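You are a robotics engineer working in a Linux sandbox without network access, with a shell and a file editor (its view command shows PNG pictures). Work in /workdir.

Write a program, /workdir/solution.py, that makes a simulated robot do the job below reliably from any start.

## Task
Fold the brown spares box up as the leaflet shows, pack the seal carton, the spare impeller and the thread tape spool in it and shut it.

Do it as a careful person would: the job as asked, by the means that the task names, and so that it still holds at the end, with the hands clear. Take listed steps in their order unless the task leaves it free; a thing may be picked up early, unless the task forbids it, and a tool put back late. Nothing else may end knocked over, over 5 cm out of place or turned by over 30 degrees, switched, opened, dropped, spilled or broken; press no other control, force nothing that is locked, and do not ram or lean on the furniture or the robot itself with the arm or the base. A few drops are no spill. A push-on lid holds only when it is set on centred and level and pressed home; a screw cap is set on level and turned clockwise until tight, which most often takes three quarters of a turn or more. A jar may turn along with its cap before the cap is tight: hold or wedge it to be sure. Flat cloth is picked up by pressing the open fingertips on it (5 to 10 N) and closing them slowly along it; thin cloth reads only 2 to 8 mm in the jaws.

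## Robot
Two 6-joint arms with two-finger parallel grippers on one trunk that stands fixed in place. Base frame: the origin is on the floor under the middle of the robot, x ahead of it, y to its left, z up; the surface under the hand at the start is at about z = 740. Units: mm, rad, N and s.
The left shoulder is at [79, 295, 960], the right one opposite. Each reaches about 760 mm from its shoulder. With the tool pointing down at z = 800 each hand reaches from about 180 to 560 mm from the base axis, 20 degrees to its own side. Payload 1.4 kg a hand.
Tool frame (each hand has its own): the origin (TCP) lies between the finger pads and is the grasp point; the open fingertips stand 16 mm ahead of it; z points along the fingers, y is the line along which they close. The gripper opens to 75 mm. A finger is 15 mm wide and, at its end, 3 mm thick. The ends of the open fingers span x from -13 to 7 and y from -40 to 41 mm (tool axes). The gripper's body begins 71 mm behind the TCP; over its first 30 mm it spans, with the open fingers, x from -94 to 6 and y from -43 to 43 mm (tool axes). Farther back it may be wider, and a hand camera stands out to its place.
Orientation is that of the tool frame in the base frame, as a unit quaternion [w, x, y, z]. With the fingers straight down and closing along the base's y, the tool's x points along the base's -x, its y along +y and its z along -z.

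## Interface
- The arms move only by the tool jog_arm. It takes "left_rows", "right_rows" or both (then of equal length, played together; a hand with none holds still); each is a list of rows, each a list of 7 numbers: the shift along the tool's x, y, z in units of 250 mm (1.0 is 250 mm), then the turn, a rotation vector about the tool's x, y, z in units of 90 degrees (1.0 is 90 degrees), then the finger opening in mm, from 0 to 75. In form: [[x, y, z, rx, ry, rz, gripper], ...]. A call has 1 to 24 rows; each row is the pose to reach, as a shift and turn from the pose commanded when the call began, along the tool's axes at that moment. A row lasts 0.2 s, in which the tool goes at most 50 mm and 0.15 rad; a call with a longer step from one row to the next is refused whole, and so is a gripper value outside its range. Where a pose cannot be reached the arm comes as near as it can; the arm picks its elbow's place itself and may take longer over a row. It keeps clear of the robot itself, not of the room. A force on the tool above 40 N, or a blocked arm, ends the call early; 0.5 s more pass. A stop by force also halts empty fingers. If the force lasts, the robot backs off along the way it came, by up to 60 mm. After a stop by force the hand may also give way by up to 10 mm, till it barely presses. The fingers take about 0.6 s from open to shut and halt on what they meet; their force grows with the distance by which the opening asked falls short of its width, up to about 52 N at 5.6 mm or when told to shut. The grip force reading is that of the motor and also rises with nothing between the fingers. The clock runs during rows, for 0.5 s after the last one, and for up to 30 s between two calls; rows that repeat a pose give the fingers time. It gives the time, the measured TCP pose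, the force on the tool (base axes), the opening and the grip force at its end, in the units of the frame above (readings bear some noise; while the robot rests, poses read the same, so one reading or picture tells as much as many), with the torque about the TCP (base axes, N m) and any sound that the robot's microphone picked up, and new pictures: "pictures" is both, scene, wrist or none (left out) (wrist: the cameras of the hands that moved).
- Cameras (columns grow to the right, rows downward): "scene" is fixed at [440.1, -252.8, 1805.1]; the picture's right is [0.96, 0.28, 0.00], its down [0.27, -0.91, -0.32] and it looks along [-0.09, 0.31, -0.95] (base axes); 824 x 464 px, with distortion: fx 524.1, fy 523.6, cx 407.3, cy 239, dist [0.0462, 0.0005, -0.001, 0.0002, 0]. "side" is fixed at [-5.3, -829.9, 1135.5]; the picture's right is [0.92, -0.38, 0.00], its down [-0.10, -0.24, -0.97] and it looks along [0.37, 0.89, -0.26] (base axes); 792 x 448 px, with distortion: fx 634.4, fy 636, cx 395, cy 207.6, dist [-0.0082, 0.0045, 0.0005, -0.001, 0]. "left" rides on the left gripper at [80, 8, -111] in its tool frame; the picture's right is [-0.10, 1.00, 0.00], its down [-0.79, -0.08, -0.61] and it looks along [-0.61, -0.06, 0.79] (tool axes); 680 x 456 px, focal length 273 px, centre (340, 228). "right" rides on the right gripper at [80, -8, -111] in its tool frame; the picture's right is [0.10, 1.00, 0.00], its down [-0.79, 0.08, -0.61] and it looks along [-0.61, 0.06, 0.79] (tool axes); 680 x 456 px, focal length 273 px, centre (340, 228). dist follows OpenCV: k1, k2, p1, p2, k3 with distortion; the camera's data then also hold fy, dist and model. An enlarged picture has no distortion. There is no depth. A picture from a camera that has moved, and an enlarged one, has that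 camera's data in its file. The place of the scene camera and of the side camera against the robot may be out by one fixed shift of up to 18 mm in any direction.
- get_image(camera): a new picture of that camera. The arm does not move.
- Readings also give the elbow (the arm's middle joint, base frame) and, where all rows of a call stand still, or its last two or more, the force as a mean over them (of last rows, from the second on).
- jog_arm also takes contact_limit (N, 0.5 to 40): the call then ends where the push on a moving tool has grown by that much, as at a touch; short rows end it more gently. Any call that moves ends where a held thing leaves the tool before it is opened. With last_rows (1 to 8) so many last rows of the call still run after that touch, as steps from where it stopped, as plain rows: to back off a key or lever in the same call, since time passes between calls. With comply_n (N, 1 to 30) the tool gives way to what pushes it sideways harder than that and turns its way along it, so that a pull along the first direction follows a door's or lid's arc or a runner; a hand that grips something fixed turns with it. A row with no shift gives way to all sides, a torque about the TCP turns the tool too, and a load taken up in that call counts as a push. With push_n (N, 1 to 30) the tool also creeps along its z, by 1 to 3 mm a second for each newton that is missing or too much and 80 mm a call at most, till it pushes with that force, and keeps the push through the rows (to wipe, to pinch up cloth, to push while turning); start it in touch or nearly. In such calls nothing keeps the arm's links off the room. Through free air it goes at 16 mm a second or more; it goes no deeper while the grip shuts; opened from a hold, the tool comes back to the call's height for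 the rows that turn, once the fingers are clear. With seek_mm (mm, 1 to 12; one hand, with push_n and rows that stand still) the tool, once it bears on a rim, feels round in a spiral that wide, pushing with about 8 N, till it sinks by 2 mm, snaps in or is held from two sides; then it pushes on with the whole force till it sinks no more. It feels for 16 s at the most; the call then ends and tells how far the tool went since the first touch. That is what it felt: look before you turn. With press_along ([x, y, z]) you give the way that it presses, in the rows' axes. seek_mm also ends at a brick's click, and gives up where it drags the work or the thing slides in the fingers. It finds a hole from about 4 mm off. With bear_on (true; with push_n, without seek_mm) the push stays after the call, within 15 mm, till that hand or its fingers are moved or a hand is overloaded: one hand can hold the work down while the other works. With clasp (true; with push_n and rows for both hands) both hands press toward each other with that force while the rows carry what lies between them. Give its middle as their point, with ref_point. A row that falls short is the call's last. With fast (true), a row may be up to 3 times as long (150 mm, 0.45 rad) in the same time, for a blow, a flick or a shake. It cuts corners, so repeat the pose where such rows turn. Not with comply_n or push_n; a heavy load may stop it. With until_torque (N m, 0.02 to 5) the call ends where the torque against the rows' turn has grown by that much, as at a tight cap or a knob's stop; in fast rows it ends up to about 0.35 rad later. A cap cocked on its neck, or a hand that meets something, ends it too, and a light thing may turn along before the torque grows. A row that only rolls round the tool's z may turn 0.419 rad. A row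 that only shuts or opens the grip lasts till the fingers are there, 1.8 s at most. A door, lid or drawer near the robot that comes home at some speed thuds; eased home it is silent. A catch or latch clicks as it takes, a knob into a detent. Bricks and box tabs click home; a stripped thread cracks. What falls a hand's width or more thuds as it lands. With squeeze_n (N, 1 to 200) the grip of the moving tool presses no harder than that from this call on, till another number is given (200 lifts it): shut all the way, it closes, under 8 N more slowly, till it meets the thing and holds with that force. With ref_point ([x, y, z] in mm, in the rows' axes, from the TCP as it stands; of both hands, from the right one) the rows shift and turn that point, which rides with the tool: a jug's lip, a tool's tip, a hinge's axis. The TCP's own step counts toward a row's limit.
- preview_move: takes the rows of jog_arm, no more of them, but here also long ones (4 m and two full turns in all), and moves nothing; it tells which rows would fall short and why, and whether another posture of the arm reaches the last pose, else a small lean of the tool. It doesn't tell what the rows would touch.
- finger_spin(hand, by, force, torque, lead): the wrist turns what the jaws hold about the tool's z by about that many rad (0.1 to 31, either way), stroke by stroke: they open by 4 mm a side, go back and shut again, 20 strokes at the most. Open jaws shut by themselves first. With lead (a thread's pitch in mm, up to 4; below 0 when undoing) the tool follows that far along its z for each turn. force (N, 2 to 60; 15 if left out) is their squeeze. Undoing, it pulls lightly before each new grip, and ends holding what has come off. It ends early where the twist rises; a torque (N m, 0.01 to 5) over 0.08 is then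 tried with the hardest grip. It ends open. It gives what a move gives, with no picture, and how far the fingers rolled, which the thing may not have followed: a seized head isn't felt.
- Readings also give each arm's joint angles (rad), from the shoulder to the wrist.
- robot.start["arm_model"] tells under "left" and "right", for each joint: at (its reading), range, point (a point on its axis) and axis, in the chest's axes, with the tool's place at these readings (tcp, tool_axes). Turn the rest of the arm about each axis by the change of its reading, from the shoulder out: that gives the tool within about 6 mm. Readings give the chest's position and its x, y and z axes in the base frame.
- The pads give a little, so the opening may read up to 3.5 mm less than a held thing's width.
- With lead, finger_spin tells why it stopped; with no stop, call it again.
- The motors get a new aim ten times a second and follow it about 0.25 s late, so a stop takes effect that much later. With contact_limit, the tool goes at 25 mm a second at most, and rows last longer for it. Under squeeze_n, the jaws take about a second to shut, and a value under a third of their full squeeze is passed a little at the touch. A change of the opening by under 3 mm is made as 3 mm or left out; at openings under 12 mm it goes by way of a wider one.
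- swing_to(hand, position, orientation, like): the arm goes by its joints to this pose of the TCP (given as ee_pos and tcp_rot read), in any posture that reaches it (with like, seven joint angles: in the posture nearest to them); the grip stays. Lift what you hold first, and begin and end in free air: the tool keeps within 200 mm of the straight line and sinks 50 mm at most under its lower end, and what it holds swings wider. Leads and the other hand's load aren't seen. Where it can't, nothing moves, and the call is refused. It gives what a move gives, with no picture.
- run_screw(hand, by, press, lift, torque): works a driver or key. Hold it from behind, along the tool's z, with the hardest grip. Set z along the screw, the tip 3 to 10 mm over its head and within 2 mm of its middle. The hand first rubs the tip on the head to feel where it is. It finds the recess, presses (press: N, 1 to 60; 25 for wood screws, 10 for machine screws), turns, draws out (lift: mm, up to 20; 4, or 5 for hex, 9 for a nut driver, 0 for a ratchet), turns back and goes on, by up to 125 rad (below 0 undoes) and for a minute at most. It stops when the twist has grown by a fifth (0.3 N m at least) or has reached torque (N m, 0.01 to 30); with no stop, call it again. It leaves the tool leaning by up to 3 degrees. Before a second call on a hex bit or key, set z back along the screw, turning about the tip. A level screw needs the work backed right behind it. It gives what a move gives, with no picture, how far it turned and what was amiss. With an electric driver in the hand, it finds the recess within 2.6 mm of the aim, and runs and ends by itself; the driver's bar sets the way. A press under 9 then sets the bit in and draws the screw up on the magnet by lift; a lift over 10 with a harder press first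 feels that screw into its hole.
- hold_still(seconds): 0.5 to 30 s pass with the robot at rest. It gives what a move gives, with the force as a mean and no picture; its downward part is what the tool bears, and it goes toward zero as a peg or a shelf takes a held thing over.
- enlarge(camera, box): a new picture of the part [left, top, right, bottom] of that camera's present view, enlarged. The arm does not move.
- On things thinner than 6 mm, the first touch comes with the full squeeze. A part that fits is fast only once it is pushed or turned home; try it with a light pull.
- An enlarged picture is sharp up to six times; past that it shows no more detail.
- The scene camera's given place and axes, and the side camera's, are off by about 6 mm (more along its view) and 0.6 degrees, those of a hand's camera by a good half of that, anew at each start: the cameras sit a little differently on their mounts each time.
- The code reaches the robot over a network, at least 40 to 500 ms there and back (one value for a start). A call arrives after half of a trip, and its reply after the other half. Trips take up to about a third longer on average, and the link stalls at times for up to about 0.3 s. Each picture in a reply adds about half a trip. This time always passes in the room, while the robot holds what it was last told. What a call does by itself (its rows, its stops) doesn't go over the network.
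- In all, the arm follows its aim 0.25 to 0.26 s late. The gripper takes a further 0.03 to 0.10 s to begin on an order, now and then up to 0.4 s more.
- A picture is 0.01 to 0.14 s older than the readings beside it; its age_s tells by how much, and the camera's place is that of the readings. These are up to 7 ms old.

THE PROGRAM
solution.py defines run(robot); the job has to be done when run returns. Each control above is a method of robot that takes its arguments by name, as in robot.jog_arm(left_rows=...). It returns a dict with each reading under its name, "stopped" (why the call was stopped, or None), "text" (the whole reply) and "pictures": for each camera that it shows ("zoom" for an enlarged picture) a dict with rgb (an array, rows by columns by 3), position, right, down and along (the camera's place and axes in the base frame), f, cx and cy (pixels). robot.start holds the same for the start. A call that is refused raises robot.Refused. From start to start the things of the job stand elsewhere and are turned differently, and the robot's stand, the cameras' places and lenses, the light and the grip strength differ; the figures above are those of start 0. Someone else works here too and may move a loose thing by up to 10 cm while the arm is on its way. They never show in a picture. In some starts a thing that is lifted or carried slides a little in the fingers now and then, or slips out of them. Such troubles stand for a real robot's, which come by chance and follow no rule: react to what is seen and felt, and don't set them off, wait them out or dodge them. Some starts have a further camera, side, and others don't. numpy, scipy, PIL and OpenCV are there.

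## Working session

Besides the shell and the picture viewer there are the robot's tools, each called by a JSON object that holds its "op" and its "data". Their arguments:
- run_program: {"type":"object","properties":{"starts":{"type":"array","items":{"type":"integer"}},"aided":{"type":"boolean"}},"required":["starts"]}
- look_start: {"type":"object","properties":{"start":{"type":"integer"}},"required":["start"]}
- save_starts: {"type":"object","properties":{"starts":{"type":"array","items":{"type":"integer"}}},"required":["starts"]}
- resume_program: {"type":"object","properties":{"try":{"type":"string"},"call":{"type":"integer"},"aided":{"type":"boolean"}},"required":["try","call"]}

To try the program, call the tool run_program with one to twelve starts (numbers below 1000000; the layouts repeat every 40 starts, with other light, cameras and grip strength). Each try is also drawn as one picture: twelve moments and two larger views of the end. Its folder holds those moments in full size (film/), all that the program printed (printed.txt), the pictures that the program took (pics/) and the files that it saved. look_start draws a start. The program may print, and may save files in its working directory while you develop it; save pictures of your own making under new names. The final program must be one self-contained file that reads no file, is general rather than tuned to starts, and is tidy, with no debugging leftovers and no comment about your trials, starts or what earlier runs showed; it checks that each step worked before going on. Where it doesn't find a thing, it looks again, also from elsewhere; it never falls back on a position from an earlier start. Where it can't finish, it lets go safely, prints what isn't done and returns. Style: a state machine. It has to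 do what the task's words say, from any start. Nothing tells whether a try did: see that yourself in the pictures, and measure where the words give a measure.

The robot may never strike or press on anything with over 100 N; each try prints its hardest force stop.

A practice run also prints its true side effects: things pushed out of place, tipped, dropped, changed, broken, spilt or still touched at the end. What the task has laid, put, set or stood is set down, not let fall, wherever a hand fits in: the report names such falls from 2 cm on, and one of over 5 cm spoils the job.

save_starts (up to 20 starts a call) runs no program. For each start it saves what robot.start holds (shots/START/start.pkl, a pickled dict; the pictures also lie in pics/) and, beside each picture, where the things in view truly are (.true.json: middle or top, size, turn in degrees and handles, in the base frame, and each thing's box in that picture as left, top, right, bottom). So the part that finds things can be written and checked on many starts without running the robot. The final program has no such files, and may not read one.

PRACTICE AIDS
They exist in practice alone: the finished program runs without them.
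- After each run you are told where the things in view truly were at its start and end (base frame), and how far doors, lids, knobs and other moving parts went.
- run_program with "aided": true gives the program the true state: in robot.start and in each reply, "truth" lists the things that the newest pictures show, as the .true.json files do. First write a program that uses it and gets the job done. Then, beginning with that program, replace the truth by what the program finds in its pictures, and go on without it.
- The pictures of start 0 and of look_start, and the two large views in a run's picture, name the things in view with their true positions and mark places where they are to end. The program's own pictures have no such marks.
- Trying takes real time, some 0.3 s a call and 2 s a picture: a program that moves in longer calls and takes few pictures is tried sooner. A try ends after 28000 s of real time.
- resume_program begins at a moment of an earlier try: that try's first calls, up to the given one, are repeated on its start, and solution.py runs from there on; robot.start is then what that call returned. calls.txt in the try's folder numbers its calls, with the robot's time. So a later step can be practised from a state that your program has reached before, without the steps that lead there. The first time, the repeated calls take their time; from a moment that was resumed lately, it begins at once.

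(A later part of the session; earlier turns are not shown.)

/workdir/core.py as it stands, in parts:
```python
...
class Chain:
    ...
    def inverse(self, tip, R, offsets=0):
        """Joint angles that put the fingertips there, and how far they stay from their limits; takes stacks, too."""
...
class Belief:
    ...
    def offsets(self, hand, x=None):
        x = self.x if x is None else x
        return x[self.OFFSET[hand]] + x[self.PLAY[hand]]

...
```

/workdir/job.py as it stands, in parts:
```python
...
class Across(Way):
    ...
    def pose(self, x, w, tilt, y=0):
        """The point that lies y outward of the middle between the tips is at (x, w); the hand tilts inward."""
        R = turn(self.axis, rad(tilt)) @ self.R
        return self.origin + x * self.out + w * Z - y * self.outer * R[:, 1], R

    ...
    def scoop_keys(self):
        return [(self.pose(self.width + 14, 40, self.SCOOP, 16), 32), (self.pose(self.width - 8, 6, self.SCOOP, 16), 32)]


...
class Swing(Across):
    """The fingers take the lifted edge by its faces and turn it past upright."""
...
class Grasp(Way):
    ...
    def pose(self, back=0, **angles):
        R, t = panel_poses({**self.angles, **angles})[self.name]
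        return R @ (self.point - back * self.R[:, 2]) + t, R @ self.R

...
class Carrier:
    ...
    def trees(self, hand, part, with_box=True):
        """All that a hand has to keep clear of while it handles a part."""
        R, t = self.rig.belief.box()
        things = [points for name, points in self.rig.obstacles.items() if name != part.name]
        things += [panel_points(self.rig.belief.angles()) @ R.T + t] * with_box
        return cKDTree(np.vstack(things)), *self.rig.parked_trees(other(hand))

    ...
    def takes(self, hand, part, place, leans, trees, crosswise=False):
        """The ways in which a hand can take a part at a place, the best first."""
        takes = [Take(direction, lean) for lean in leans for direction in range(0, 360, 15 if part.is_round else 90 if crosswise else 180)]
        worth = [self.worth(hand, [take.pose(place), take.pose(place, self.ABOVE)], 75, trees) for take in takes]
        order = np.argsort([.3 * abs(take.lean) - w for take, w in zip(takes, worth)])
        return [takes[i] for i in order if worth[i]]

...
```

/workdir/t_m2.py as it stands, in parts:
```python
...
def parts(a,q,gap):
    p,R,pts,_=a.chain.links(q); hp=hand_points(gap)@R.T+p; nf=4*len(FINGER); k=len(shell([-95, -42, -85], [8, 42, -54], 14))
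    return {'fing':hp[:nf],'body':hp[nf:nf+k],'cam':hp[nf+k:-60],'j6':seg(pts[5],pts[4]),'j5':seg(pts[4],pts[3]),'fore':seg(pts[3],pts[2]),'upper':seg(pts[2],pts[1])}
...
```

```bash
cd /workdir && sed -n '/== PACK/,/== SHUT/p' runs/114_start276/log.txt | cut -c1-260; echo; sed -n '1,/== BACK_EARS/p' runs/114_start279/log.txt | cut -c1-200
```

```text
== PACK call 638 t=1270 box (474,107,129)
slide left ('R', 1, 0) [480. 160.] 469.33
 seen {} {} [485, 157] 108.0
plan left ('spare impeller', 90, 0, array([-5, 29]), array([-5., 29.]), np.float64(8.0), np.float64(8.0)) None
While packing the parts: the left hand cannot reach [ 426. -101.  798.].
== RECOVER call 648 t=1287 box (477,160,109)
== PACK call 658 t=1312 box (476,160,109)
plan left ('spare impeller', 75, 0, array([-5, 31]), array([-5., 29.]), np.float64(6.0), np.float64(6.0)) None
  # 665 stopped in row 6 (left hand): the force on the tool passed its limit at 40 N (the readings are from after the stop); the commanded pose is now the measured one
While packing the parts: a move was stopped: stopped in row 6 (left hand): the force on the tool passed its limit at 40 N (the readings are from after the stop); the commanded pose is now the measured one.
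== RECOVER call 665 t=1329 box (476,160,109)
== PACK call 678 t=1358 box (477,160,109)
plan left ('spare impeller', 105, 0, array([-5, 31]), array([-5., 29.]), np.float64(6.0), np.float64(6.0)) None
While packing the parts: the left hand cannot reach [ 425. -102.  798.].
== RECOVER call 681 t=1366 box (477,160,109)
== PACK call 688 t=1382 box (476,160,109)
plan left ('spare impeller', 90, 15, array([-5, 29]), array([-5., 29.]), np.float64(8.0), np.float64(8.0)) None
  settle [ 0.1 -1.9  1.8] -> [-0.4  3.   0.5] 6 calls; trim [-0.   0.4 -0.2  4.5  1.3  0. ]
  straddle [-0.5  1.4  0.7] True [-0.1 -1.9  0. ]
 picked spare impeller [ 425.8 -104.4] 150 15 true [430.0, -107.0, 751.0] yaw -66.0 tilt 0 inbox [-236.9  131.5   11. ] {} [485, 157] 108.0 [-236.4  134.5    1.8] F[2.1 0.4 1.3] g50.8/16.6
  lower 45 [-0.1  0.8 -1.1]
  settle [-1.  -1.1 -0.6] -> [ 2.  -2.   1.3] 6 calls; trim [ 0.8  2.9 -2.6  0.8  2.9  0. ]
  lower 28 [-2.5 -1.1  1.3]
  lower 5 [-0.4  1.5 -1.4]
  settle [-2.3 -1.5 -2.4] -> [1.2 0.5 1.4] 1 calls; trim [-1.7  3.2 -6.3  4.3  2.9  0. ]
 put spare impeller [-5. 29.  0.] true [462.0, 141.0, 755.0] yaw -17.0 tilt 1 inbox [-13.2  20.   15. ] {} [485, 157] 108.0 [-7.9 23.6  5. ] F[-0.9  0.1  1.3] g50.8/16.7
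 packed spare impeller [-6.4 26.1  0. ] true [461.0, 142.0, 754.0] yaw -18.0 tilt 0 inbox [-12.   20.6  14. ] {} [485, 157] 108.0
== PACK call 733 t=1438 box (477,160,109)
aside right seal carton [ 414. -312.]
  straddle [-1.   0.4 -6.6] True [-3.5  2.3  2.4]
  straddle [ 7.4  2.4 -6.6] True [ 1.3 -1.  -0.9]
 picked seal carton [606.4 -67.3] 180 35 true [620.0, -70.0, 752.0] yaw 77.0 tilt 0 inbox [-264.4  -59.9   12. ] {} [485, 157] 108.0 [-261.1  -58.5   -3.7] F[0.5 1.1 3.7] g54.8/19.1
== PACK call 763 t=1490 box (477,160,109)
slide left ('R', 1, 0) [460. 100.] 449.14
 seen {} {} [468, 99] 88.0
plan right ('seal carton', 180, 24, array([-51,   0]), array([-53. , -11.5]), np.float64(8.0), np.float64(-1.4)) None
  straddle [-0.9  1.3 -2.4] True [-1.3  0.5  0.6]
 picked seal carton [ 414.2 -310.2] 0 24 true [413.0, -314.0, 752.0] yaw 179.0 tilt 0 inbox [-417.3   41.7   12. ] {} [468, 99] 88.0 [-415.7   43.9   -0.3] F[-0.2  3.1  4.9] g54.5/17.8
  settle [-1.5 -0.   0.6] -> [ 0.6 -0.2  2.2] 6 calls; trim [-1.  -5.4 -7.  -2.5  0.   0. ]
  lower 45 [-0.2 -0.7  2.3]
  lower 28 [ 0.8 -0.  -1.2]
  lower 5 [0.7 0.1 3.7]
 put seal carton [-53.  -11.5   0. ] true [479.0, 54.0, 766.0] yaw -1.0 tilt 1 inbox [-49.7 -17.5  26. ] {} [468, 99] 88.0 [-45.4 -11.1  13.1] F[-0.2 -0.2  3.9] g54.5/18.2
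 packed seal carton [-53.  -11.5   0. ] true [480.0, 51.0, 761.0] yaw -1.0 tilt 19 inbox [-52.7 -18.5  21. ] {} [470, 99] 89.0
== PACK call 813 t=1568 box (462,104,89)
slide left ('R', 1, 0) [460.  20.] 89.02
 seen {} {} [465, 19] 89.0
plan right ('thread tape spool', 165, 24, array([42, -4]), array([ 44. , -13.5]), np.float64(6.5), np.float64(4.2)) None
  settle [ 0.1 -0.9  2. ] -> [ 0.5  0.6 -1.5] 1 calls; trim [  0.    1.5  12.5 -15.1  -2.8   0. ]
  straddle [-0.   0.6 -6.4] True [-3.4  1.7  1.5]
 picked thread tape spool [ 608.1 -203.2] 180 24 true [616.0, -208.0, 749.0] yaw 59.0 tilt 1 inbox [-228.7 -158.5    9. ] {} [465, 19] 89.0 [-223.9 -155.4   -4. ] F[-0.6  0.8  3.5] g52.1/18.3
  settle [-1.   2.   2.4] -> [-2.2  0.5 -0.6] 6 calls; trim [ 0.4 -4.5 -8.8  1.9 -1.7  0. ]
  lower 45 [ 0.5  2.1 -0.5]
  settle [0.9 3.1 7.5] -> [0.  1.7 1.8] 6 calls; trim [ 0.2 -8.7 -2.9 -5.  -1.6  0. ]
  lower 28 [ 1.7 -0.1  1.8]
  lower 5 [ 2.8 -1.3  7.4]
 put thread tape spool [ 44.  -13.5   0. ] true [484.0, 67.0, 759.0] yaw 133.0 tilt 1 inbox [ 44.7 -23.2  19. ] {} [465, 19] 89.0 [ 50.7 -17.3  11. ] F[ 0.9 -1.   0.3] g52.1/18.3
 packed thread tape spool [ 44.  -13.5   0. ] true [486.0, 67.0, 752.0] yaw 132.0 tilt 0 inbox [ 44.7 -25.3  12. ] {} [467, 20] 88.0
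== PACK call 867 t=1640 box (460,23,89)
== SHUT call 872 t=1652 box (460,24,89)

== SURVEY call 0 t=0 box (0,0,0)
== SIDES call 16 t=34 box (448,174,8)
slide left ('hold', 25, 60, 0) [460. 180.] 8.05
 seen {} {} [462, 179] 8.0
plan left ('L', -1, -12, 0, 104) None
pinched (-1, -12) L -3.0 2 1.0 -0.06 -0.08 0.24 [54.1, 51.3, 51.0, 51.0, 43.9] {'L': 12.5} [459, 179] 8.0
 seen {'L': '16+-4.7'} {} [461, 179] 8.0
While standing the sides up: the left hand cannot reach [310. 154. 783.].
== RECOVER call 51 t=108 box (450,175,8)
== SIDES call 62 t=140 box (452,176,8)
plan left ('L', -1, -12, 0, 104) None
While standing the sides up: the left hand cannot reach [310. 156. 781.].
== RECOVER call 65 t=151 box (452,176,8)
== SIDES call 72 t=167 box (452,176,8)
plan left ('L', 1, 25, 0, 104) None
 seen {'L': '13+-2.1'} {} [487, 187] 11.0
pinched (1, 25) L -2.5 4 1.0 0.28 -0.13 -0.07 [52.0, 52.0, 51.3, 49.3, 49.0] {'L': 58.9} [484, 186] 11.0
 seen {'L': '30+-1.9'} {'L': 30.8} [485, 186] 11.0
  # 122 stopped in row 5 (left hand): the held thing left the tool; the commanded pose is now the measured one
 held 20.0 {'R': 1.1, 'F': 1.0, 'L': 102.8} [486, 184] 10.0 tilt 1 742.0 [-78.8  -0.4  35.2] F[-1.2 -0.1  1.7] g2.0/57.9
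 seen {'L': '61+-1.5'} {'L': 58.6} [488, 184] 11.0
== SIDES call 133 t=284 box (476,182,11)
slide left ('L', 1, 0) [440. 180.] 51.19
 seen {} {} [453, 180] 51.0
plan left ('L', 1, 12, 0, 149) None
 held 20.0 {'F': -0.0, 'L': 145.8, 'LB': -22.1, 'LF': -21.8} [458, 186] 51.0 [-47.6  -0.4  24.3] F[0.6 1.4 6.8] g2.0/58.3
 seen {'L': '88+-0.9'} {'L': 86.8, 'LB': -9.6, 'LF': -9.5} [454, 179] 52.0
== SIDES call 163 t=344 box (441,177,51)
slide left ('L', 1, 0) [420. 180.] 51.45
 seen {} {} [434, 181] 51.0
plan left ('R', -1, 12, 0, 149) None
  # 184 stopped in row 5 (left hand): the held thing left the tool; the commanded pose is now the measured one
pinched (-1, 12) R -3.0 2 1.0 0.06 0.1 0.26 [55.1, 52.4, 52.0, 45.6] {'R': 7.6} [435, 182] 51.0
 seen {'R': '7+-2.0'} {} [435, 181] 51.0
pinched (-1, 12) R -3.0 2 1.0 -0.0 0.03 0.24 [54.4, 51.7, 51.3, 51.3, 47.9] {'R': 54.8} [436, 182] 51.0
 seen {'R': '24+-1.6'} {'R': 24.4} [436, 182] 51.0
  settle [ 0.6 -0.8 -0.8] -> [-4.3 -0.9 -2.5] 6 calls; trim [ 0.1 -2.2  2.6 -2.1 -2.9  0. ]
 held 19.26 {'R': 147.9, 'RB': -27.8, 'RF': -27.8} [437, 173] 51.0 [51.3 -3.9 21.4] F[-0.9  0.2  7.6] g2.0/58.1
 seen {'R': '90+-0.8'} {'R': 87.9, 'L': 85.8, 'RB': -13.3, 'RF': -13.3} [437, 179] 52.0
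== SIDES call 235 t=493 box (424,180,52)
== BACK_EARS call 235 t=493 box (424,180,52)
```

```bash
cd /workdir && sed -n 176,292p core.py
```

```text
# ---------------------------------------------------------------- the arms

TIP = 16.0                                                    # the fingertips ahead of the TCP
STIFFNESS = np.array([80, 80, 80, 10, 10, 10.])               # N m / rad
FRICTION = np.array([4.3, 10.4, 7.9, 7.4, 7, 6.7]) * 1e-3     # rad that a moving joint trails
BACKLASH = np.array([2.5, 0.8, 0, 0, 0, 0]) * 1e-3            # rad that a link trails its motor
FLEX = np.array([1.2, 1.8, 0.8, 4, 4, 4]) * 1e-3              # rad / N m between motor and link
JOINTS = [0, 1, 3, 4, 5, 6]
LINKS = (34, 36, 30, 38)                                      # radii of the links from the wrist to the upper arm
KEPT_CLEAR = (44, 72, 68, 66)                                 # and what the robot keeps clear round them

FINGER = fill([(6, 16), (-5, 16), (-47, -27), (-67, -39), (-95, -47), (-95, -54), (6, -54)], 6)
FINGER_THICKNESS = np.interp(-FINGER[:, 1], [-16, 10, 53], [2, 7, 23])
HAND_BODY = np.vstack([
    shell([-95, -42, -85], [8, 42, -54], 14), shell([75, -22, -133], [103, 22, -103], 14),
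    shell([-20, -8, -128], [75, 8, -114], 16),
    [(-43 + 30 * np.cos(a), 30 * np.sin(a), z) for a in np.arange(0, 6.2, .52) for z in range(-150, -84, 16)]])
BALL = np.array([[np.sqrt(1 - z * z) * np.cos(2.4 * i), np.sqrt(1 - z * z) * np.sin(2.4 * i), z]
                 for i, z in enumerate(np.linspace(-.96, .96, 24))])


def other(hand):
    return HANDS[hand == 'left']


def hand_points(gap):
    """The hand's surface in the tool frame."""
    fingers = [np.c_[FINGER[:, 0], side * (gap / 2 + k * FINGER_THICKNESS), FINGER[:, 1]]
               for side in (-1, 1) for k in (0, 1)]
    return np.vstack(fingers + [HAND_BODY])


def trunk_distance(points):
    """How far points lie from the robot's trunk and its shelf."""
    x, z = points[..., 0], points[..., 2]
    shelf = np.hypot(np.maximum(x - SHELF_FRONT, 0), z - np.clip(z, SHELF_BOTTOM, SHELF_TOP))
    return np.minimum(shelf, np.where(z < SHELF_BOTTOM + 5, x - 70, 99))


class Chain:
    """Kinematics of one arm."""

    def __init__(self, start, hand):
        model, chest = start['arm_model'][hand], np.array(start['chest position'])
        self.q0 = np.array(model['at'])[JOINTS]
        self.low, self.high = np.array(model['range'])[JOINTS].T
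        self.points = np.array(model['point'])[JOINTS] + chest
        self.axes = [unit(a) for a in np.array(model['axis'])[JOINTS]]
        self.p0 = np.array(model['tcp']) + chest
        self.R0 = Rotation.from_matrix(np.array(model['tool_axes']).T).as_matrix()
        p, _, points, axes = self.links(np.array([0, 0, 0, 0, np.pi / 2, 0]))      # the arm stretched straight up
        self.foot, self.sign = points[0], np.sign(axes[0, 2])
        self.shoulder, self.upper, self.fore = np.diff(points[:4, 2] + 1j * points[:4, 0])
        self.wrist_length = points[4, 2] - points[3, 2]
        self.hand_length = np.array([p[0] - points[5, 0], 0, p[2] + TIP - points[4, 2]])

    def links(self, q):
        """The TCP's place and orientation, and the joints' places and axes."""
        R, t, points, axes = np.eye(3), np.zeros(3), [], []
        for point, axis, angle in zip(self.points, self.axes, q - self.q0):
            points.append(R @ point + t)
            axes.append(R @ axis)
            R = R @ turn(axis, angle)
            t = points[-1] - R @ point
        return R @ self.p0 + t, R @ self.R0, np.array(points), np.array(axes)

    def tip(self, q):
        p, R = self.links(q)[:2]
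        return p + TIP * R[:, 2], R

    def inverse(self, tip, R, offsets=0):
        """Joint angles that put the fingertips there, and how far they stay from their limits; takes stacks, too."""
        x, z = R[..., 0], R[..., 2]
        wrist = tip - R @ self.hand_length - self.foot
        heading = np.arctan2(wrist[..., 1], wrist[..., 0])
        ahead = np.stack([np.cos(heading), np.sin(heading), 0 * heading], -1)
        normal = np.cross(Z, ahead)
        pitch = np.arctan2((z * ahead).sum(-1), z[..., 2]) % (2 * np.pi)
        fifth = np.cross(normal, z)
        roll = np.arctan2((x * np.cross(z, fifth)).sum(-1), (x * fifth).sum(-1))
        end = wrist[..., 2] + 1j * (wrist * ahead).sum(-1) - self.shoulder - self.wrist_length * np.exp(1j * pitch)
        upper, fore = abs(self.upper), abs(self.fore)
        cosine = (abs(end) ** 2 - upper ** 2 - fore ** 2) / (2 * upper * fore)
        elbow = np.arccos(np.clip(cosine, -1, 1)) - np.angle(self.fore / self.upper)
        lift = np.angle(end / (self.upper + self.fore * np.exp(1j * elbow)))
        side = np.arcsin(np.clip((z * normal).sum(-1), -1, 1))
        q = np.stack([self.sign * heading, lift, elbow, pitch - lift - elbow,
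                      np.pi / 2 - self.sign * side, self.sign * roll], -1)
        room = np.minimum(q - offsets - self.low, self.high - q + offsets) * [1.5, 1.5, 1.5, 1.5, 1.5, 2.5]
        return q, np.minimum(room.min(-1), 2 * (0.995 - abs(cosine)))

    def solve(self, tip, R, margin=0.0, offsets=0):
        q, room = self.inverse(tip, R, offsets)
        return q if room > margin else None

    def torques(self, q, force, at):
        """Joint torques of gravity, and those that make the point `at` push with `force`."""
        p, R, points, axes = self.links(q)
        centres = np.vstack([(points[1:5] + points[2:6]) / 2, p + R @ [-30, 0, -100]])
        weights = 9.81 * np.array([1.4, 1.0, .45, .4, .9])
        gravity = [0] + [-np.cross(axes[j], weights[j - 1:] @ (centres[j - 1:] - points[j]))[2] for j in range(1, 6)]
        return np.array(gravity) / 1000, np.cross(axes, at - points) @ force / 1000

    def surface(self, q, gap, radii=LINKS[:3]):
        """Points on the hand and on the links behind it."""
        p, R, points, _ = self.links(q)
        out = [hand_points(gap) @ R.T + p]
        for a, b, radius in zip(points[::-1], points[-2::-1], radii):
            out += [a + (b - a) * t + radius * BALL for t in np.linspace(0, 1, int(np.linalg.norm(b - a) / 30) + 2)]
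        return np.vstack(out)

    def room_to_upper_arm(self, q):
        """How far the hand stays from its own arm's foot and upper link."""
        p, R, points, _ = self.links(q)
        spine = np.vstack([points[0], np.linspace(points[1], points[2], 14)])
        return np.linalg.norm((HAND_BODY @ R.T + p)[:, None] - spine, axis=2).min() - LINKS[3]
```

```bash
cd /workdir && cat sv.py
```

```text
from itertools import islice
from core import *

# ---------------------------------------------------------------- the bench, the leaflet and the parts

BENCH_SIZE = 620, 1192
GROUND = np.stack(np.meshgrid(np.arange(40, 800, 4.), np.arange(-800, 960, 4.), BENCH, indexing='ij'), -1)[:, :, 0]
LEAFLET = np.array([(x, 192 * t, 265 * t) for x in range(-210, 211, 14) for t in np.linspace(0, 1, 24)])


def bench_colour(view, belief, points):
    """Redness, blueness and brightness of the bench, from points most of which lie on its free top."""
    u, v = np.clip(view.pixels(points, *belief.camera(view)), 0, np.array(view.red.shape[::-1]) - 1).astype(int).T
    colours = np.c_[view.red[v, u], view.blue[v, u], view.light[v, u]][(view.hidden[v, u] == 0) & (view.card[v, u] < 0)]
    greenest = np.argsort(colours[:, 0] + colours[:, 1])
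    return np.median(colours[greenest[:len(greenest) // 2 + 1]], 0)


def bench_evidence(view, belief, colour):
    """For each point of GROUND: 1 where a picture shows the bench, -1 where it shows something else, 0 where it tells nothing."""
    alike = (np.hypot(view.red - colour[0], view.blue - colour[1]) < .065) & (abs(view.light - colour[2]) < .6)
    evidence = np.where((view.card > 0) | (view.hidden > 0) & (view.hidden != view.BY_SHELF), 0, 2. * alike - 1)
    return map_coordinates(evidence, view.pixels(GROUND, *belief.camera(view)).transpose(2, 0, 1)[::-1], order=0)


def find_bench(evidence, from_hand):
    """The least and the greatest x and y of the bench's free top; where its ends are in doubt, the nearer ones."""
    xs, ys = GROUND[:, 0, 0], GROUND[0, :, 1]
    front = np.argmax(np.cumsum(evidence[xs < 450][::-1, abs(ys - 50) < 400].mean(1))[::-1])
    rim = -2 * np.ones(10)
    strips = sum(np.minimum(each[front + 8:front + 110].mean(0), .1) for each in (evidence, from_hand))
    fit = np.convolve(strips, np.r_[rim, np.ones(BENCH_SIZE[1] // 4), rim], 'valid')
    ends = ys[np.flatnonzero(fit > fit.max() - 1.5) + len(rim)]
    return np.array([(xs[front], ends.max()), np.add((xs[front], ends.min()), BENCH_SIZE)])


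def find_leaflet(view, belief, colour):
    """Points on the leaflet, which leans back from its foot."""
    evidence = np.clip((view.light - colour[2] + 3 * (view.red - colour[0]) - .27) / .1, -1, 1) * (view.card < 0)
    rim = [(x, 192 * t, 265 * t) for x in (-232, 232) for t in np.linspace(0, 1, 12)]
    rim += [(x, -20, 0) for x in range(-210, 211, 14)]
    place = view.match(evidence, LEAFLET[::7], rim, np.array([640, 150, -np.pi / 2]), (200, 360, rad(48)), (20, 5), *belief.camera(view))
    return LEAFLET @ turn(Z, place[2]).T + [*place[:2], BENCH]


def circle(radius, height, count=20):
    return [(radius * np.cos(a), radius * np.sin(a), height) for a in np.arange(count) * 2 * np.pi / count]


class Part:
    """A thing to be packed. The jaws close along its y; its place is its x, y and yaw."""

    name, corners, slot, is_round = '', None, None, True

    def __init__(self):
        self.place = None
        self.spot = None        # its place in the box frame, once it is packed
        self.aside = None       # where it was laid out of the way
        self.missed = []        # places at which a hand looked for it in vain
        self.corners = np.array(self.corners, float)
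        self.width, self.height = np.ptp(self.corners[:, 1:], axis=0)
        footprint = fill(outline_of(self.corners)[:, :2], 6)
        self.body = np.vstack([np.insert(footprint, 2, z, axis=1) for z in np.linspace(0, self.height, 4)])

    def coloured(self, view):
        """Where a picture has this part's colours."""
        raise NotImplementedError

    def glares(self, view):
        """Where a picture may show this part with a lamp's glare on it."""
        return False

    def directions(self):
        """Those toward which the hand's camera may point while it holds the part to pack it."""
        return range(0, 360, 15 if self.is_round else 180)

    def in_the_way(self):
        """Whether it is packed where a wing or the flap has to come down."""
        outline = self.corners[:, :2] @ turn(Z, self.spot[2])[:2, :2].T + self.spot[:2]
        return abs(outline[:, 0]).max() > 77.5 or outline[:, 1].min() < -52

    def catch(self, outward):
        """How far out from its middle lies the edge of its top over which a fingertip can draw it back."""
        top = self.corners[self.corners[:, 2] == self.height]
        return (top @ turn(Z, self.place[2]).T @ outward).max()

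    def points(self, place, shape=None):
        floor = BENCH + CARD * (self.spot is not None)
        return (self.body if shape is None else shape) @ turn(Z, place[2]).T + [*place[:2], floor]

    def outline(self, view, camera, place):
        return cv2.convexHull(view.pixels(self.points(place, self.corners), *camera).clip(-3e3, 3e3).astype('f4'))[:, 0]

    def share_shown(self, view, camera, mask):
        """How much of the part shows in its colours where it is expected."""
        outline = self.outline(view, camera, self.place).round().astype('i4')
        inside = cv2.fillConvexPoly(np.zeros_like(view.hidden), outline, 1) > 0
        return (mask & inside).sum() / (inside.sum() + 50)

    def lies_near(self, place, distance):
        return self.place is not None and place is not None and np.linalg.norm(place[:2] - self.place[:2]) < distance

    def may_lie_at(self, place, view, bounds):
        """Whether a patch of the part's colour at this place deserves belief; the floor may look the same."""
        misleading = view.camera not in HANDS and any(np.linalg.norm(place[:2] - missed[:2]) < 25 for missed in self.missed)
        on_bench = (place[:2] > bounds[0] + (-20, 10)).all() and (place[:2] < bounds[1] + 20).all()
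        return on_bench and not misleading and (self.place is None or self.lies_near(place, 150))

    def find(self, view, camera, bounds, mask, screened):
        """The part's place in a picture, or None."""
        against = np.where(screened, 0, np.where((view.card > 0) | self.glares(view), .3, 1)).astype('f4')
        patches = cv2.morphologyEx(mask.astype('u1'), cv2.MORPH_CLOSE, np.ones((3, 3)))
        _, labels, stats, middles = cv2.connectedComponentsWithStats(patches)
        best = .55, None
        for label in 1 + np.flatnonzero(stats[1:, 4] > 40):
            place = np.array([*view.on_plane(middles[label], BENCH + self.height / 2, *camera)[:2], 0])
            if self.may_lie_at(place, view, bounds):
                score, place = self.fit(view, camera, (mask & (labels == label)) - against, place)
                best = max(best, (score + .3 * (score > .55 and self.lies_near(place, 25)), place), key=lambda entry: entry[0])
        return best[1]

    def fit(self, view, camera, evidence, place):
        """Lays the part's outline over a patch of its colour; gives how well they agree, and the place."""
        hull = self.outline(view, camera, place)
        size = np.ptp(hull, axis=0).max()
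        if not (.25 < (evidence > 0).sum() / (cv2.contourArea(hull) + 1) < 1.6 and size < 300):
            return 0, place
        scale, corner = 60 / size, hull.mean(0) - size
        patch = cv2.warpAffine(evidence, np.c_[scale * np.eye(2), -scale * corner], (120, 120))

        def inside(place):
            corners = np.round((self.outline(view, camera, place) - corner) * scale * 16).astype('i4')
            return cv2.fillConvexPoly(np.zeros((120, 120), 'u1'), corners, 1, shift=4) > 0

        def best_of(places):
            return max(places, key=lambda place: patch[inside(place)].sum())

        moves = np.eye(3)[:2] if self.is_round else np.diag([1, 1, .04])
        for step in (6, 4, 3, 2, 2, 1, 1, .5, .5):
            if step > 2 and not self.is_round:
                place = best_of([place + yaw * Z for yaw in rad(np.arange(-90, 90, 10))])
            for move in moves:
                place = best_of([place + k * step * move for k in (0, -1, 1, -2, 2)])
        covered = inside(place)
        hits, spilt = patch[covered].clip(0).sum(), patch[~covered].clip(0).sum()
        misses = -patch[covered].clip(None, 0).sum()
        return hits / (hits + misses + spilt + 1) * (hits > .4 * covered.sum()), place


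class Carton(Part):
    name, slot, is_round = 'seal carton', (-53, -12), False
    corners = list(product((-20, 20), (-27.5, 27.5), (0, 24)))

    def coloured(self, view):
        return (view.blue > .12) & (view.blue - view.red > .24)

    def glares(self, view):
        return (view.blue - view.red > .1) | (view.light > 5.4)


class Impeller(Part):
    name, slot = 'spare impeller', (-5, 29)
    corners = circle(26, 0) + circle(25, 11) + circle(7, 22)

    def coloured(self, view):
        return view.red > .42


class Spool(Part):
    name, slot = 'thread tape spool', (44, -16)
    corners = circle(27, 0) + circle(27, 18)

    def catch(self, outward):
        return -10      # the near edge of its hole

    def coloured(self, view):
        around = cv2.morphologyEx(view.light, cv2.MORPH_OPEN, np.ones((21, 21) if view.camera == 'scene' else (71, 71)))
        bright = view.light > np.maximum(around + .33, np.median(view.light[view.hidden == 0]) + .27)
        return bright & (abs(view.red - view.blue) < .27) | (view.red < -.33) & (view.blue < -.17)


class Scout:
    """Finds the bench and what is on it."""

    def __init__(self, rig):
        self.rig, self.belief = rig, rig.belief
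        self.bench, self.parts = None, [Impeller(), Carton(), Spool()]

    def survey(self):
        for hand in HANDS:
            self.rig.park(hand)
        self.belief.forget()
        view = self.rig.overview()
        self.belief.x[Belief.BOX] = 440, 100, 0
        if not self.belief.find_box(view, (220, 360, np.pi), (20, 8, 3)):
            raise Trouble('the blank is not to be seen')
        self.map_bench(view)
        for hand in HANDS:      # the hands' cameras also tell how the scene camera is off
            any(self.belief.explain([glance]) > .8 for glance in self.box_views(hand))
            self.rig.park(hand)
        view = self.rig.overview()
        if not self.belief.see_box(view):
            raise Trouble('the cameras do not agree on where the blank is')
        self.map_bench(view)
        for part in self.parts:
            self.locate(part)

    def map_bench(self, view):
        ring = self.belief.box()[1] + np.vstack([circle(radius, 0, 120) for radius in (190, 240, 290)])
        colour = bench_colour(view, self.belief, ring)
        leaflet = self.rig.obstacles['leaflet'] = find_leaflet(view, self.belief, colour)
        view.hide(leaflet[::3], *self.belief.camera(view), 20)
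        evidence, glance = bench_evidence(view, self.belief, colour), self.rig.glance('right')
        glance.hide(leaflet, *self.belief.camera(glance), 20)
        from_hand = bench_evidence(glance, self.belief, bench_colour(glance, self.belief, GROUND[evidence > 0]))
        self.bench = find_bench(evidence, from_hand)
        self.seen = evidence, from_hand  # dev
        self.bench[1, 1] = max(self.bench[1, 1] - 30, self.rig.REST['left'][0][1] + 85)
        walls = shell([*self.bench[0] - 20, BENCH], [*self.bench[1] + 10, BENCH + 360], 14)
        self.rig.obstacles['walls'] = walls[(walls[:, :2] > self.bench[1] + 9).any(1)]
        self.spot_parts(view)

    def walls_in_front(self, view, camera):
        """Where a picture shows the outsides of the box's panels."""
        (R, t), walls = self.belief.box(), np.zeros_like(view.hidden)
        for name, (Rp, tp) in panel_poses(self.belief.angles()).items():
            if (camera[0] - t - R @ tp) @ R @ Rp[:, 2] < 0:
                corners = (np.insert(PANELS[name][3], 2, 0, axis=1) @ Rp.T + tp) @ R.T + t
                cv2.fillPoly(walls, [view.pixels(corners, *camera).clip(-3e3, 3e3).astype('i4')], 1)
        return walls > 0

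    def masks(self, view, camera):
        """Where a picture has each part's colours, and where a part might be behind something."""
        view.hide(self.rig.obstacles['leaflet'], *camera, 20)
        masks = [part.coloured(view) & (view.hidden == 0) for part in self.parts]
        return masks, np.any([*masks, view.hidden > 0, self.walls_in_front(view, camera)], 0)

    def sight(self, part, view, higher):
        """A part's place as seen by a camera that is higher than believed, or None."""
        place, axes = self.belief.camera(view)
        camera = place + higher * Z, axes
        masks, screened = self.masks(view, camera)
        return part.find(view, camera, self.bench, masks[self.parts.index(part)], screened)

    def spot_parts(self, view):
        """Notes the places of those parts that a picture shows, and gives these parts."""
        camera, (R, t), yaw, seen = self.belief.camera(view), self.belief.box(), self.belief.x[Belief.BOX][2], []
        masks, screened = self.masks(view, camera)
        for part, mask in zip(self.parts, masks):
            if part.spot is not None:
                part.place = np.array([*(R[:2, :2] @ part.spot[:2] + t[:2]), part.spot[2] + yaw])
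                share = part.share_shown(view, camera, mask)
                if share > .12 and (share < .6 or view.camera not in HANDS):     # it is there, but does not show its exact place
                    seen.append(part)
                    continue
            place = part.find(view, camera, self.bench, mask, screened)
            if place is None:
                continue
            if part.lies_near(place, 18) and view.camera not in HANDS and part.share_shown(view, camera, view.hidden > 0) > .1:
                place = part.place.copy()       # half hidden, but still there
            if part.place is not None:      # of the yaws that look alike, the nearest
                place[2] = part.place[2] + (not part.is_round) * ((place[2] - part.place[2] + np.pi / 2) % np.pi - np.pi / 2)
            spot = np.array([*(place[:2] - t[:2]) @ R[:2, :2], place[2] - yaw])
            inside = self.belief.angles()['F'] > 80 and (abs(spot[:2]) < (80, 60)).all()
            if inside or part.spot is None:     # a packed part is sought outside only once it has been missed in the box
                self.put_down(part, place, spot if inside else None)
                seen.append(part)
        return seen

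    def put_down(self, part, place, spot=None):
        """Notes where a part lies: on the bench, in the box, or, with no place, nowhere that is known."""
        part.place, part.spot = place, spot
        self.rig.obstacles.pop(part.name, None)
        if place is not None and spot is None:
            self.rig.obstacles[part.name] = part.points(place)

    def packed_beside(self, part):
        """The other parts in the box, as seen from above in its frame."""
        return [each.points(each.spot)[:, :2] for each in self.parts if each.spot is not None and each is not part]

    def viewpoints(self, hand, target):
        """Takes a hand to one pose after the other from which its camera sees a point of the bench."""
        chain = self.rig.arms[hand].chain
        self.rig.park(other(hand))
        for swerve, back, up in ((0, 60, 160), (40, 110, 150), (-40, 110, 150), (0, 220, 200), (0, 60, 230)):
            away = (chain.foot - target) * [1, 1, 0]
            back, away = max(back, np.linalg.norm(away) - 430), turn(Z, rad(swerve)) @ unit(away)
            tip, R = (target + back * away) * [1, 1, 0] + (BENCH + up) * Z, upright(away, np.clip((back - 130) / 8, 0, 20))
            q = self.rig.solve(hand, tip, R, .05)
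            if q is not None and self.rig.clearance(hand, q, 75, self.rig.surroundings(hand)) > 30:
                with suppress(Trouble):
                    self.rig.travel(hand, tip, R, 75)
                    yield self.rig.glance(hand)

    def nearer_hand(self, point):
        return min(HANDS, key=lambda hand: np.linalg.norm(self.rig.arms[hand].chain.foot - point))

    def box_views(self, hand):
        R, t = self.belief.box()
        return self.viewpoints(hand, t + 30 * R[:, 1])

    def look_round(self, outcomes):
        """Finds the box and the angles of its creases anew, from above and from both sides."""
        bent = {name: angle for name, angle in self.belief.angles().items() if abs(angle) > 8 or any(name in known for known in outcomes)}
        guesses, views = [{**bent, **outcome} for outcome in ({}, *outcomes)], [self.rig.overview()]
        self.belief.box_nudged()
        self.belief.explain(views, guesses)
        for hand in HANDS:
            views += islice(self.box_views(hand), 1)
        self.belief.box_nudged(2, 1)
        if self.belief.explain(views, guesses, 1) < .5:
            self.belief.doubt_calibration()
            raise Trouble('the box is not to be made out')

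    def count_packed(self):
        """Looks into the open box; a part that is not to be seen there has to be searched for."""
        missing, middle = set(self.parts), self.belief.box()[1]
        for hand in (self.nearer_hand(middle), other(self.nearer_hand(middle))):
            views = self.viewpoints(hand, middle)
            while missing and (view := next(views, None)):
                if self.belief.explain([view]):
                    missing -= set(self.spot_parts(view))
        missing -= set(self.spot_parts(self.rig.overview()))
        for part in missing:
            self.put_down(part, None)

    def locate(self, part):
        """Searches the bench and the box for a part whose place is not known."""
        if part.place is not None:
            return
        for hand in HANDS:
            self.rig.park(hand)
        if part in self.spot_parts(self.rig.overview()):
            return
        targets = [self.belief.box()[1]]
        targets += [np.array([*self.bench[0] + (x, y), BENCH]) for y in (160, 420, 700, 980) for x in (130, 380)]
        for count, target in product((1, 3), targets):
            if any(part in self.spot_parts(view) for view in islice(self.viewpoints(self.nearer_hand(target), target), count)):
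                return
        raise Trouble(f'the {part.name} is not to be seen')
```

```bash
cd /workdir && cat > t24.py <<'E'
from jd import *
J,n,extra=pickle.load(open('runs/114_start276/s658.pkl','rb'))
rig=J.rig; ch=rig.arms['left'].chain; off=J.belief.offsets('left'); np.set_printoptions(precision=3)
print(off, ch.low, ch.high)
part=J.scout.parts[0]; c=J.folder.carrier
for lean in (0,15,24):
  for t in c.takes('left',part,part.place,[lean],c.trees('left',part))[:3]:
    for up in (0,58):
        print(lean,t.direction,up,*ch.inverse(*t.pose(part.place,up),off), ch.inverse(*t.pose(part.place,up))[1])
J,n,extra=pickle.load(open('runs/114_start279/s62.pkl','rb'))
rig=J.rig; ch=rig.arms['left'].chain; off=J.belief.offsets('left'); print(off)
w=Swing('L',-1,-12,104); R,t=J.belief.box()
for p in (w.pose(69.9,35,-25,16),w.scoop_keys()[0][0]): print(*ch.inverse(R@p[0]+t,R@p[1],off),ch.inverse(R@p[0]+t,R@p[1])[1])
E
python t24.py
```

```text
[-0.009 -0.017  0.018  0.004  0.001  0.037] [-2.583 -1.536  0.035 -1.536  0.035 -2.059] [3.019 2.059 3.054 1.536 3.107 2.059]
0 15 0 [ 0.906  1.294  0.66   1.188  1.571 -1.974] 0.12118277088759899 0.16334162138220276
0 15 58 [ 0.906  1.266  0.485  1.391  1.571 -1.974] 0.049647415086256697 0.049647415086256697
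0 255 0 [0.76  1.263 0.722 1.157 1.571 2.069] 0.06906325114821081 -0.023452393684305628
0 255 58 [0.76  1.218 0.58  1.343 1.571 2.069] 0.06906325114821081 -0.023452393684305628
15 150 0 [0.833 1.27  0.69  0.932 1.65  0.299] 0.18916327615023087 0.18916327615023087
15 150 58 [0.833 1.24  0.52  1.132 1.65  0.299] 0.06776580719386693 0.06776580719386693
15 165 0 [0.834 1.29  0.647 0.983 1.711 0.556] 0.15336722078061116 0.15336722078061116
15 165 58 [0.834 1.277 0.443 1.2   1.711 0.556] 0.031117938160259317 0.031117938160259317
15 135 0 [0.831 1.262 0.707 0.911 1.583 0.044] 0.2037714972008715 0.2037714972008715
15 135 58 [0.831 1.227 0.546 1.107 1.583 0.044] 0.08275239008678725 0.08275239008678725
24 150 0 [0.849 1.06  1.132 0.55  1.701 0.299] 0.7343403518028087 0.7343403518028087
24 150 58 [0.849 0.974 1.058 0.71  1.701 0.299] 0.622827251508028 0.622827251508028
24 180 0 [0.875 1.142 0.958 0.764 1.888 0.83 ] 0.4834653041962058 0.4834653041962058
24 180 58 [0.875 1.069 0.864 0.93  1.888 0.83 ] 0.3667763376155162 0.3667763376155162
24 165 0 [0.863 1.09  1.068 0.632 1.803 0.56 ] 0.6367902719869103 0.6367902719869103
24 165 58 [0.863 1.008 0.987 0.794 1.803 0.56 ] 0.5230414516440156 0.5230414516440156
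[ 0.    -0.002  0.001  0.021 -0.008  0.061]
[ 0.414  0.042  2.845 -0.224  1.613  2.071] 0.12292220801497956 -0.02883473271346526
[ 0.411  0.013  2.835 -0.186  1.611  2.068] 0.13049228154549908 -0.021264659182945733
```

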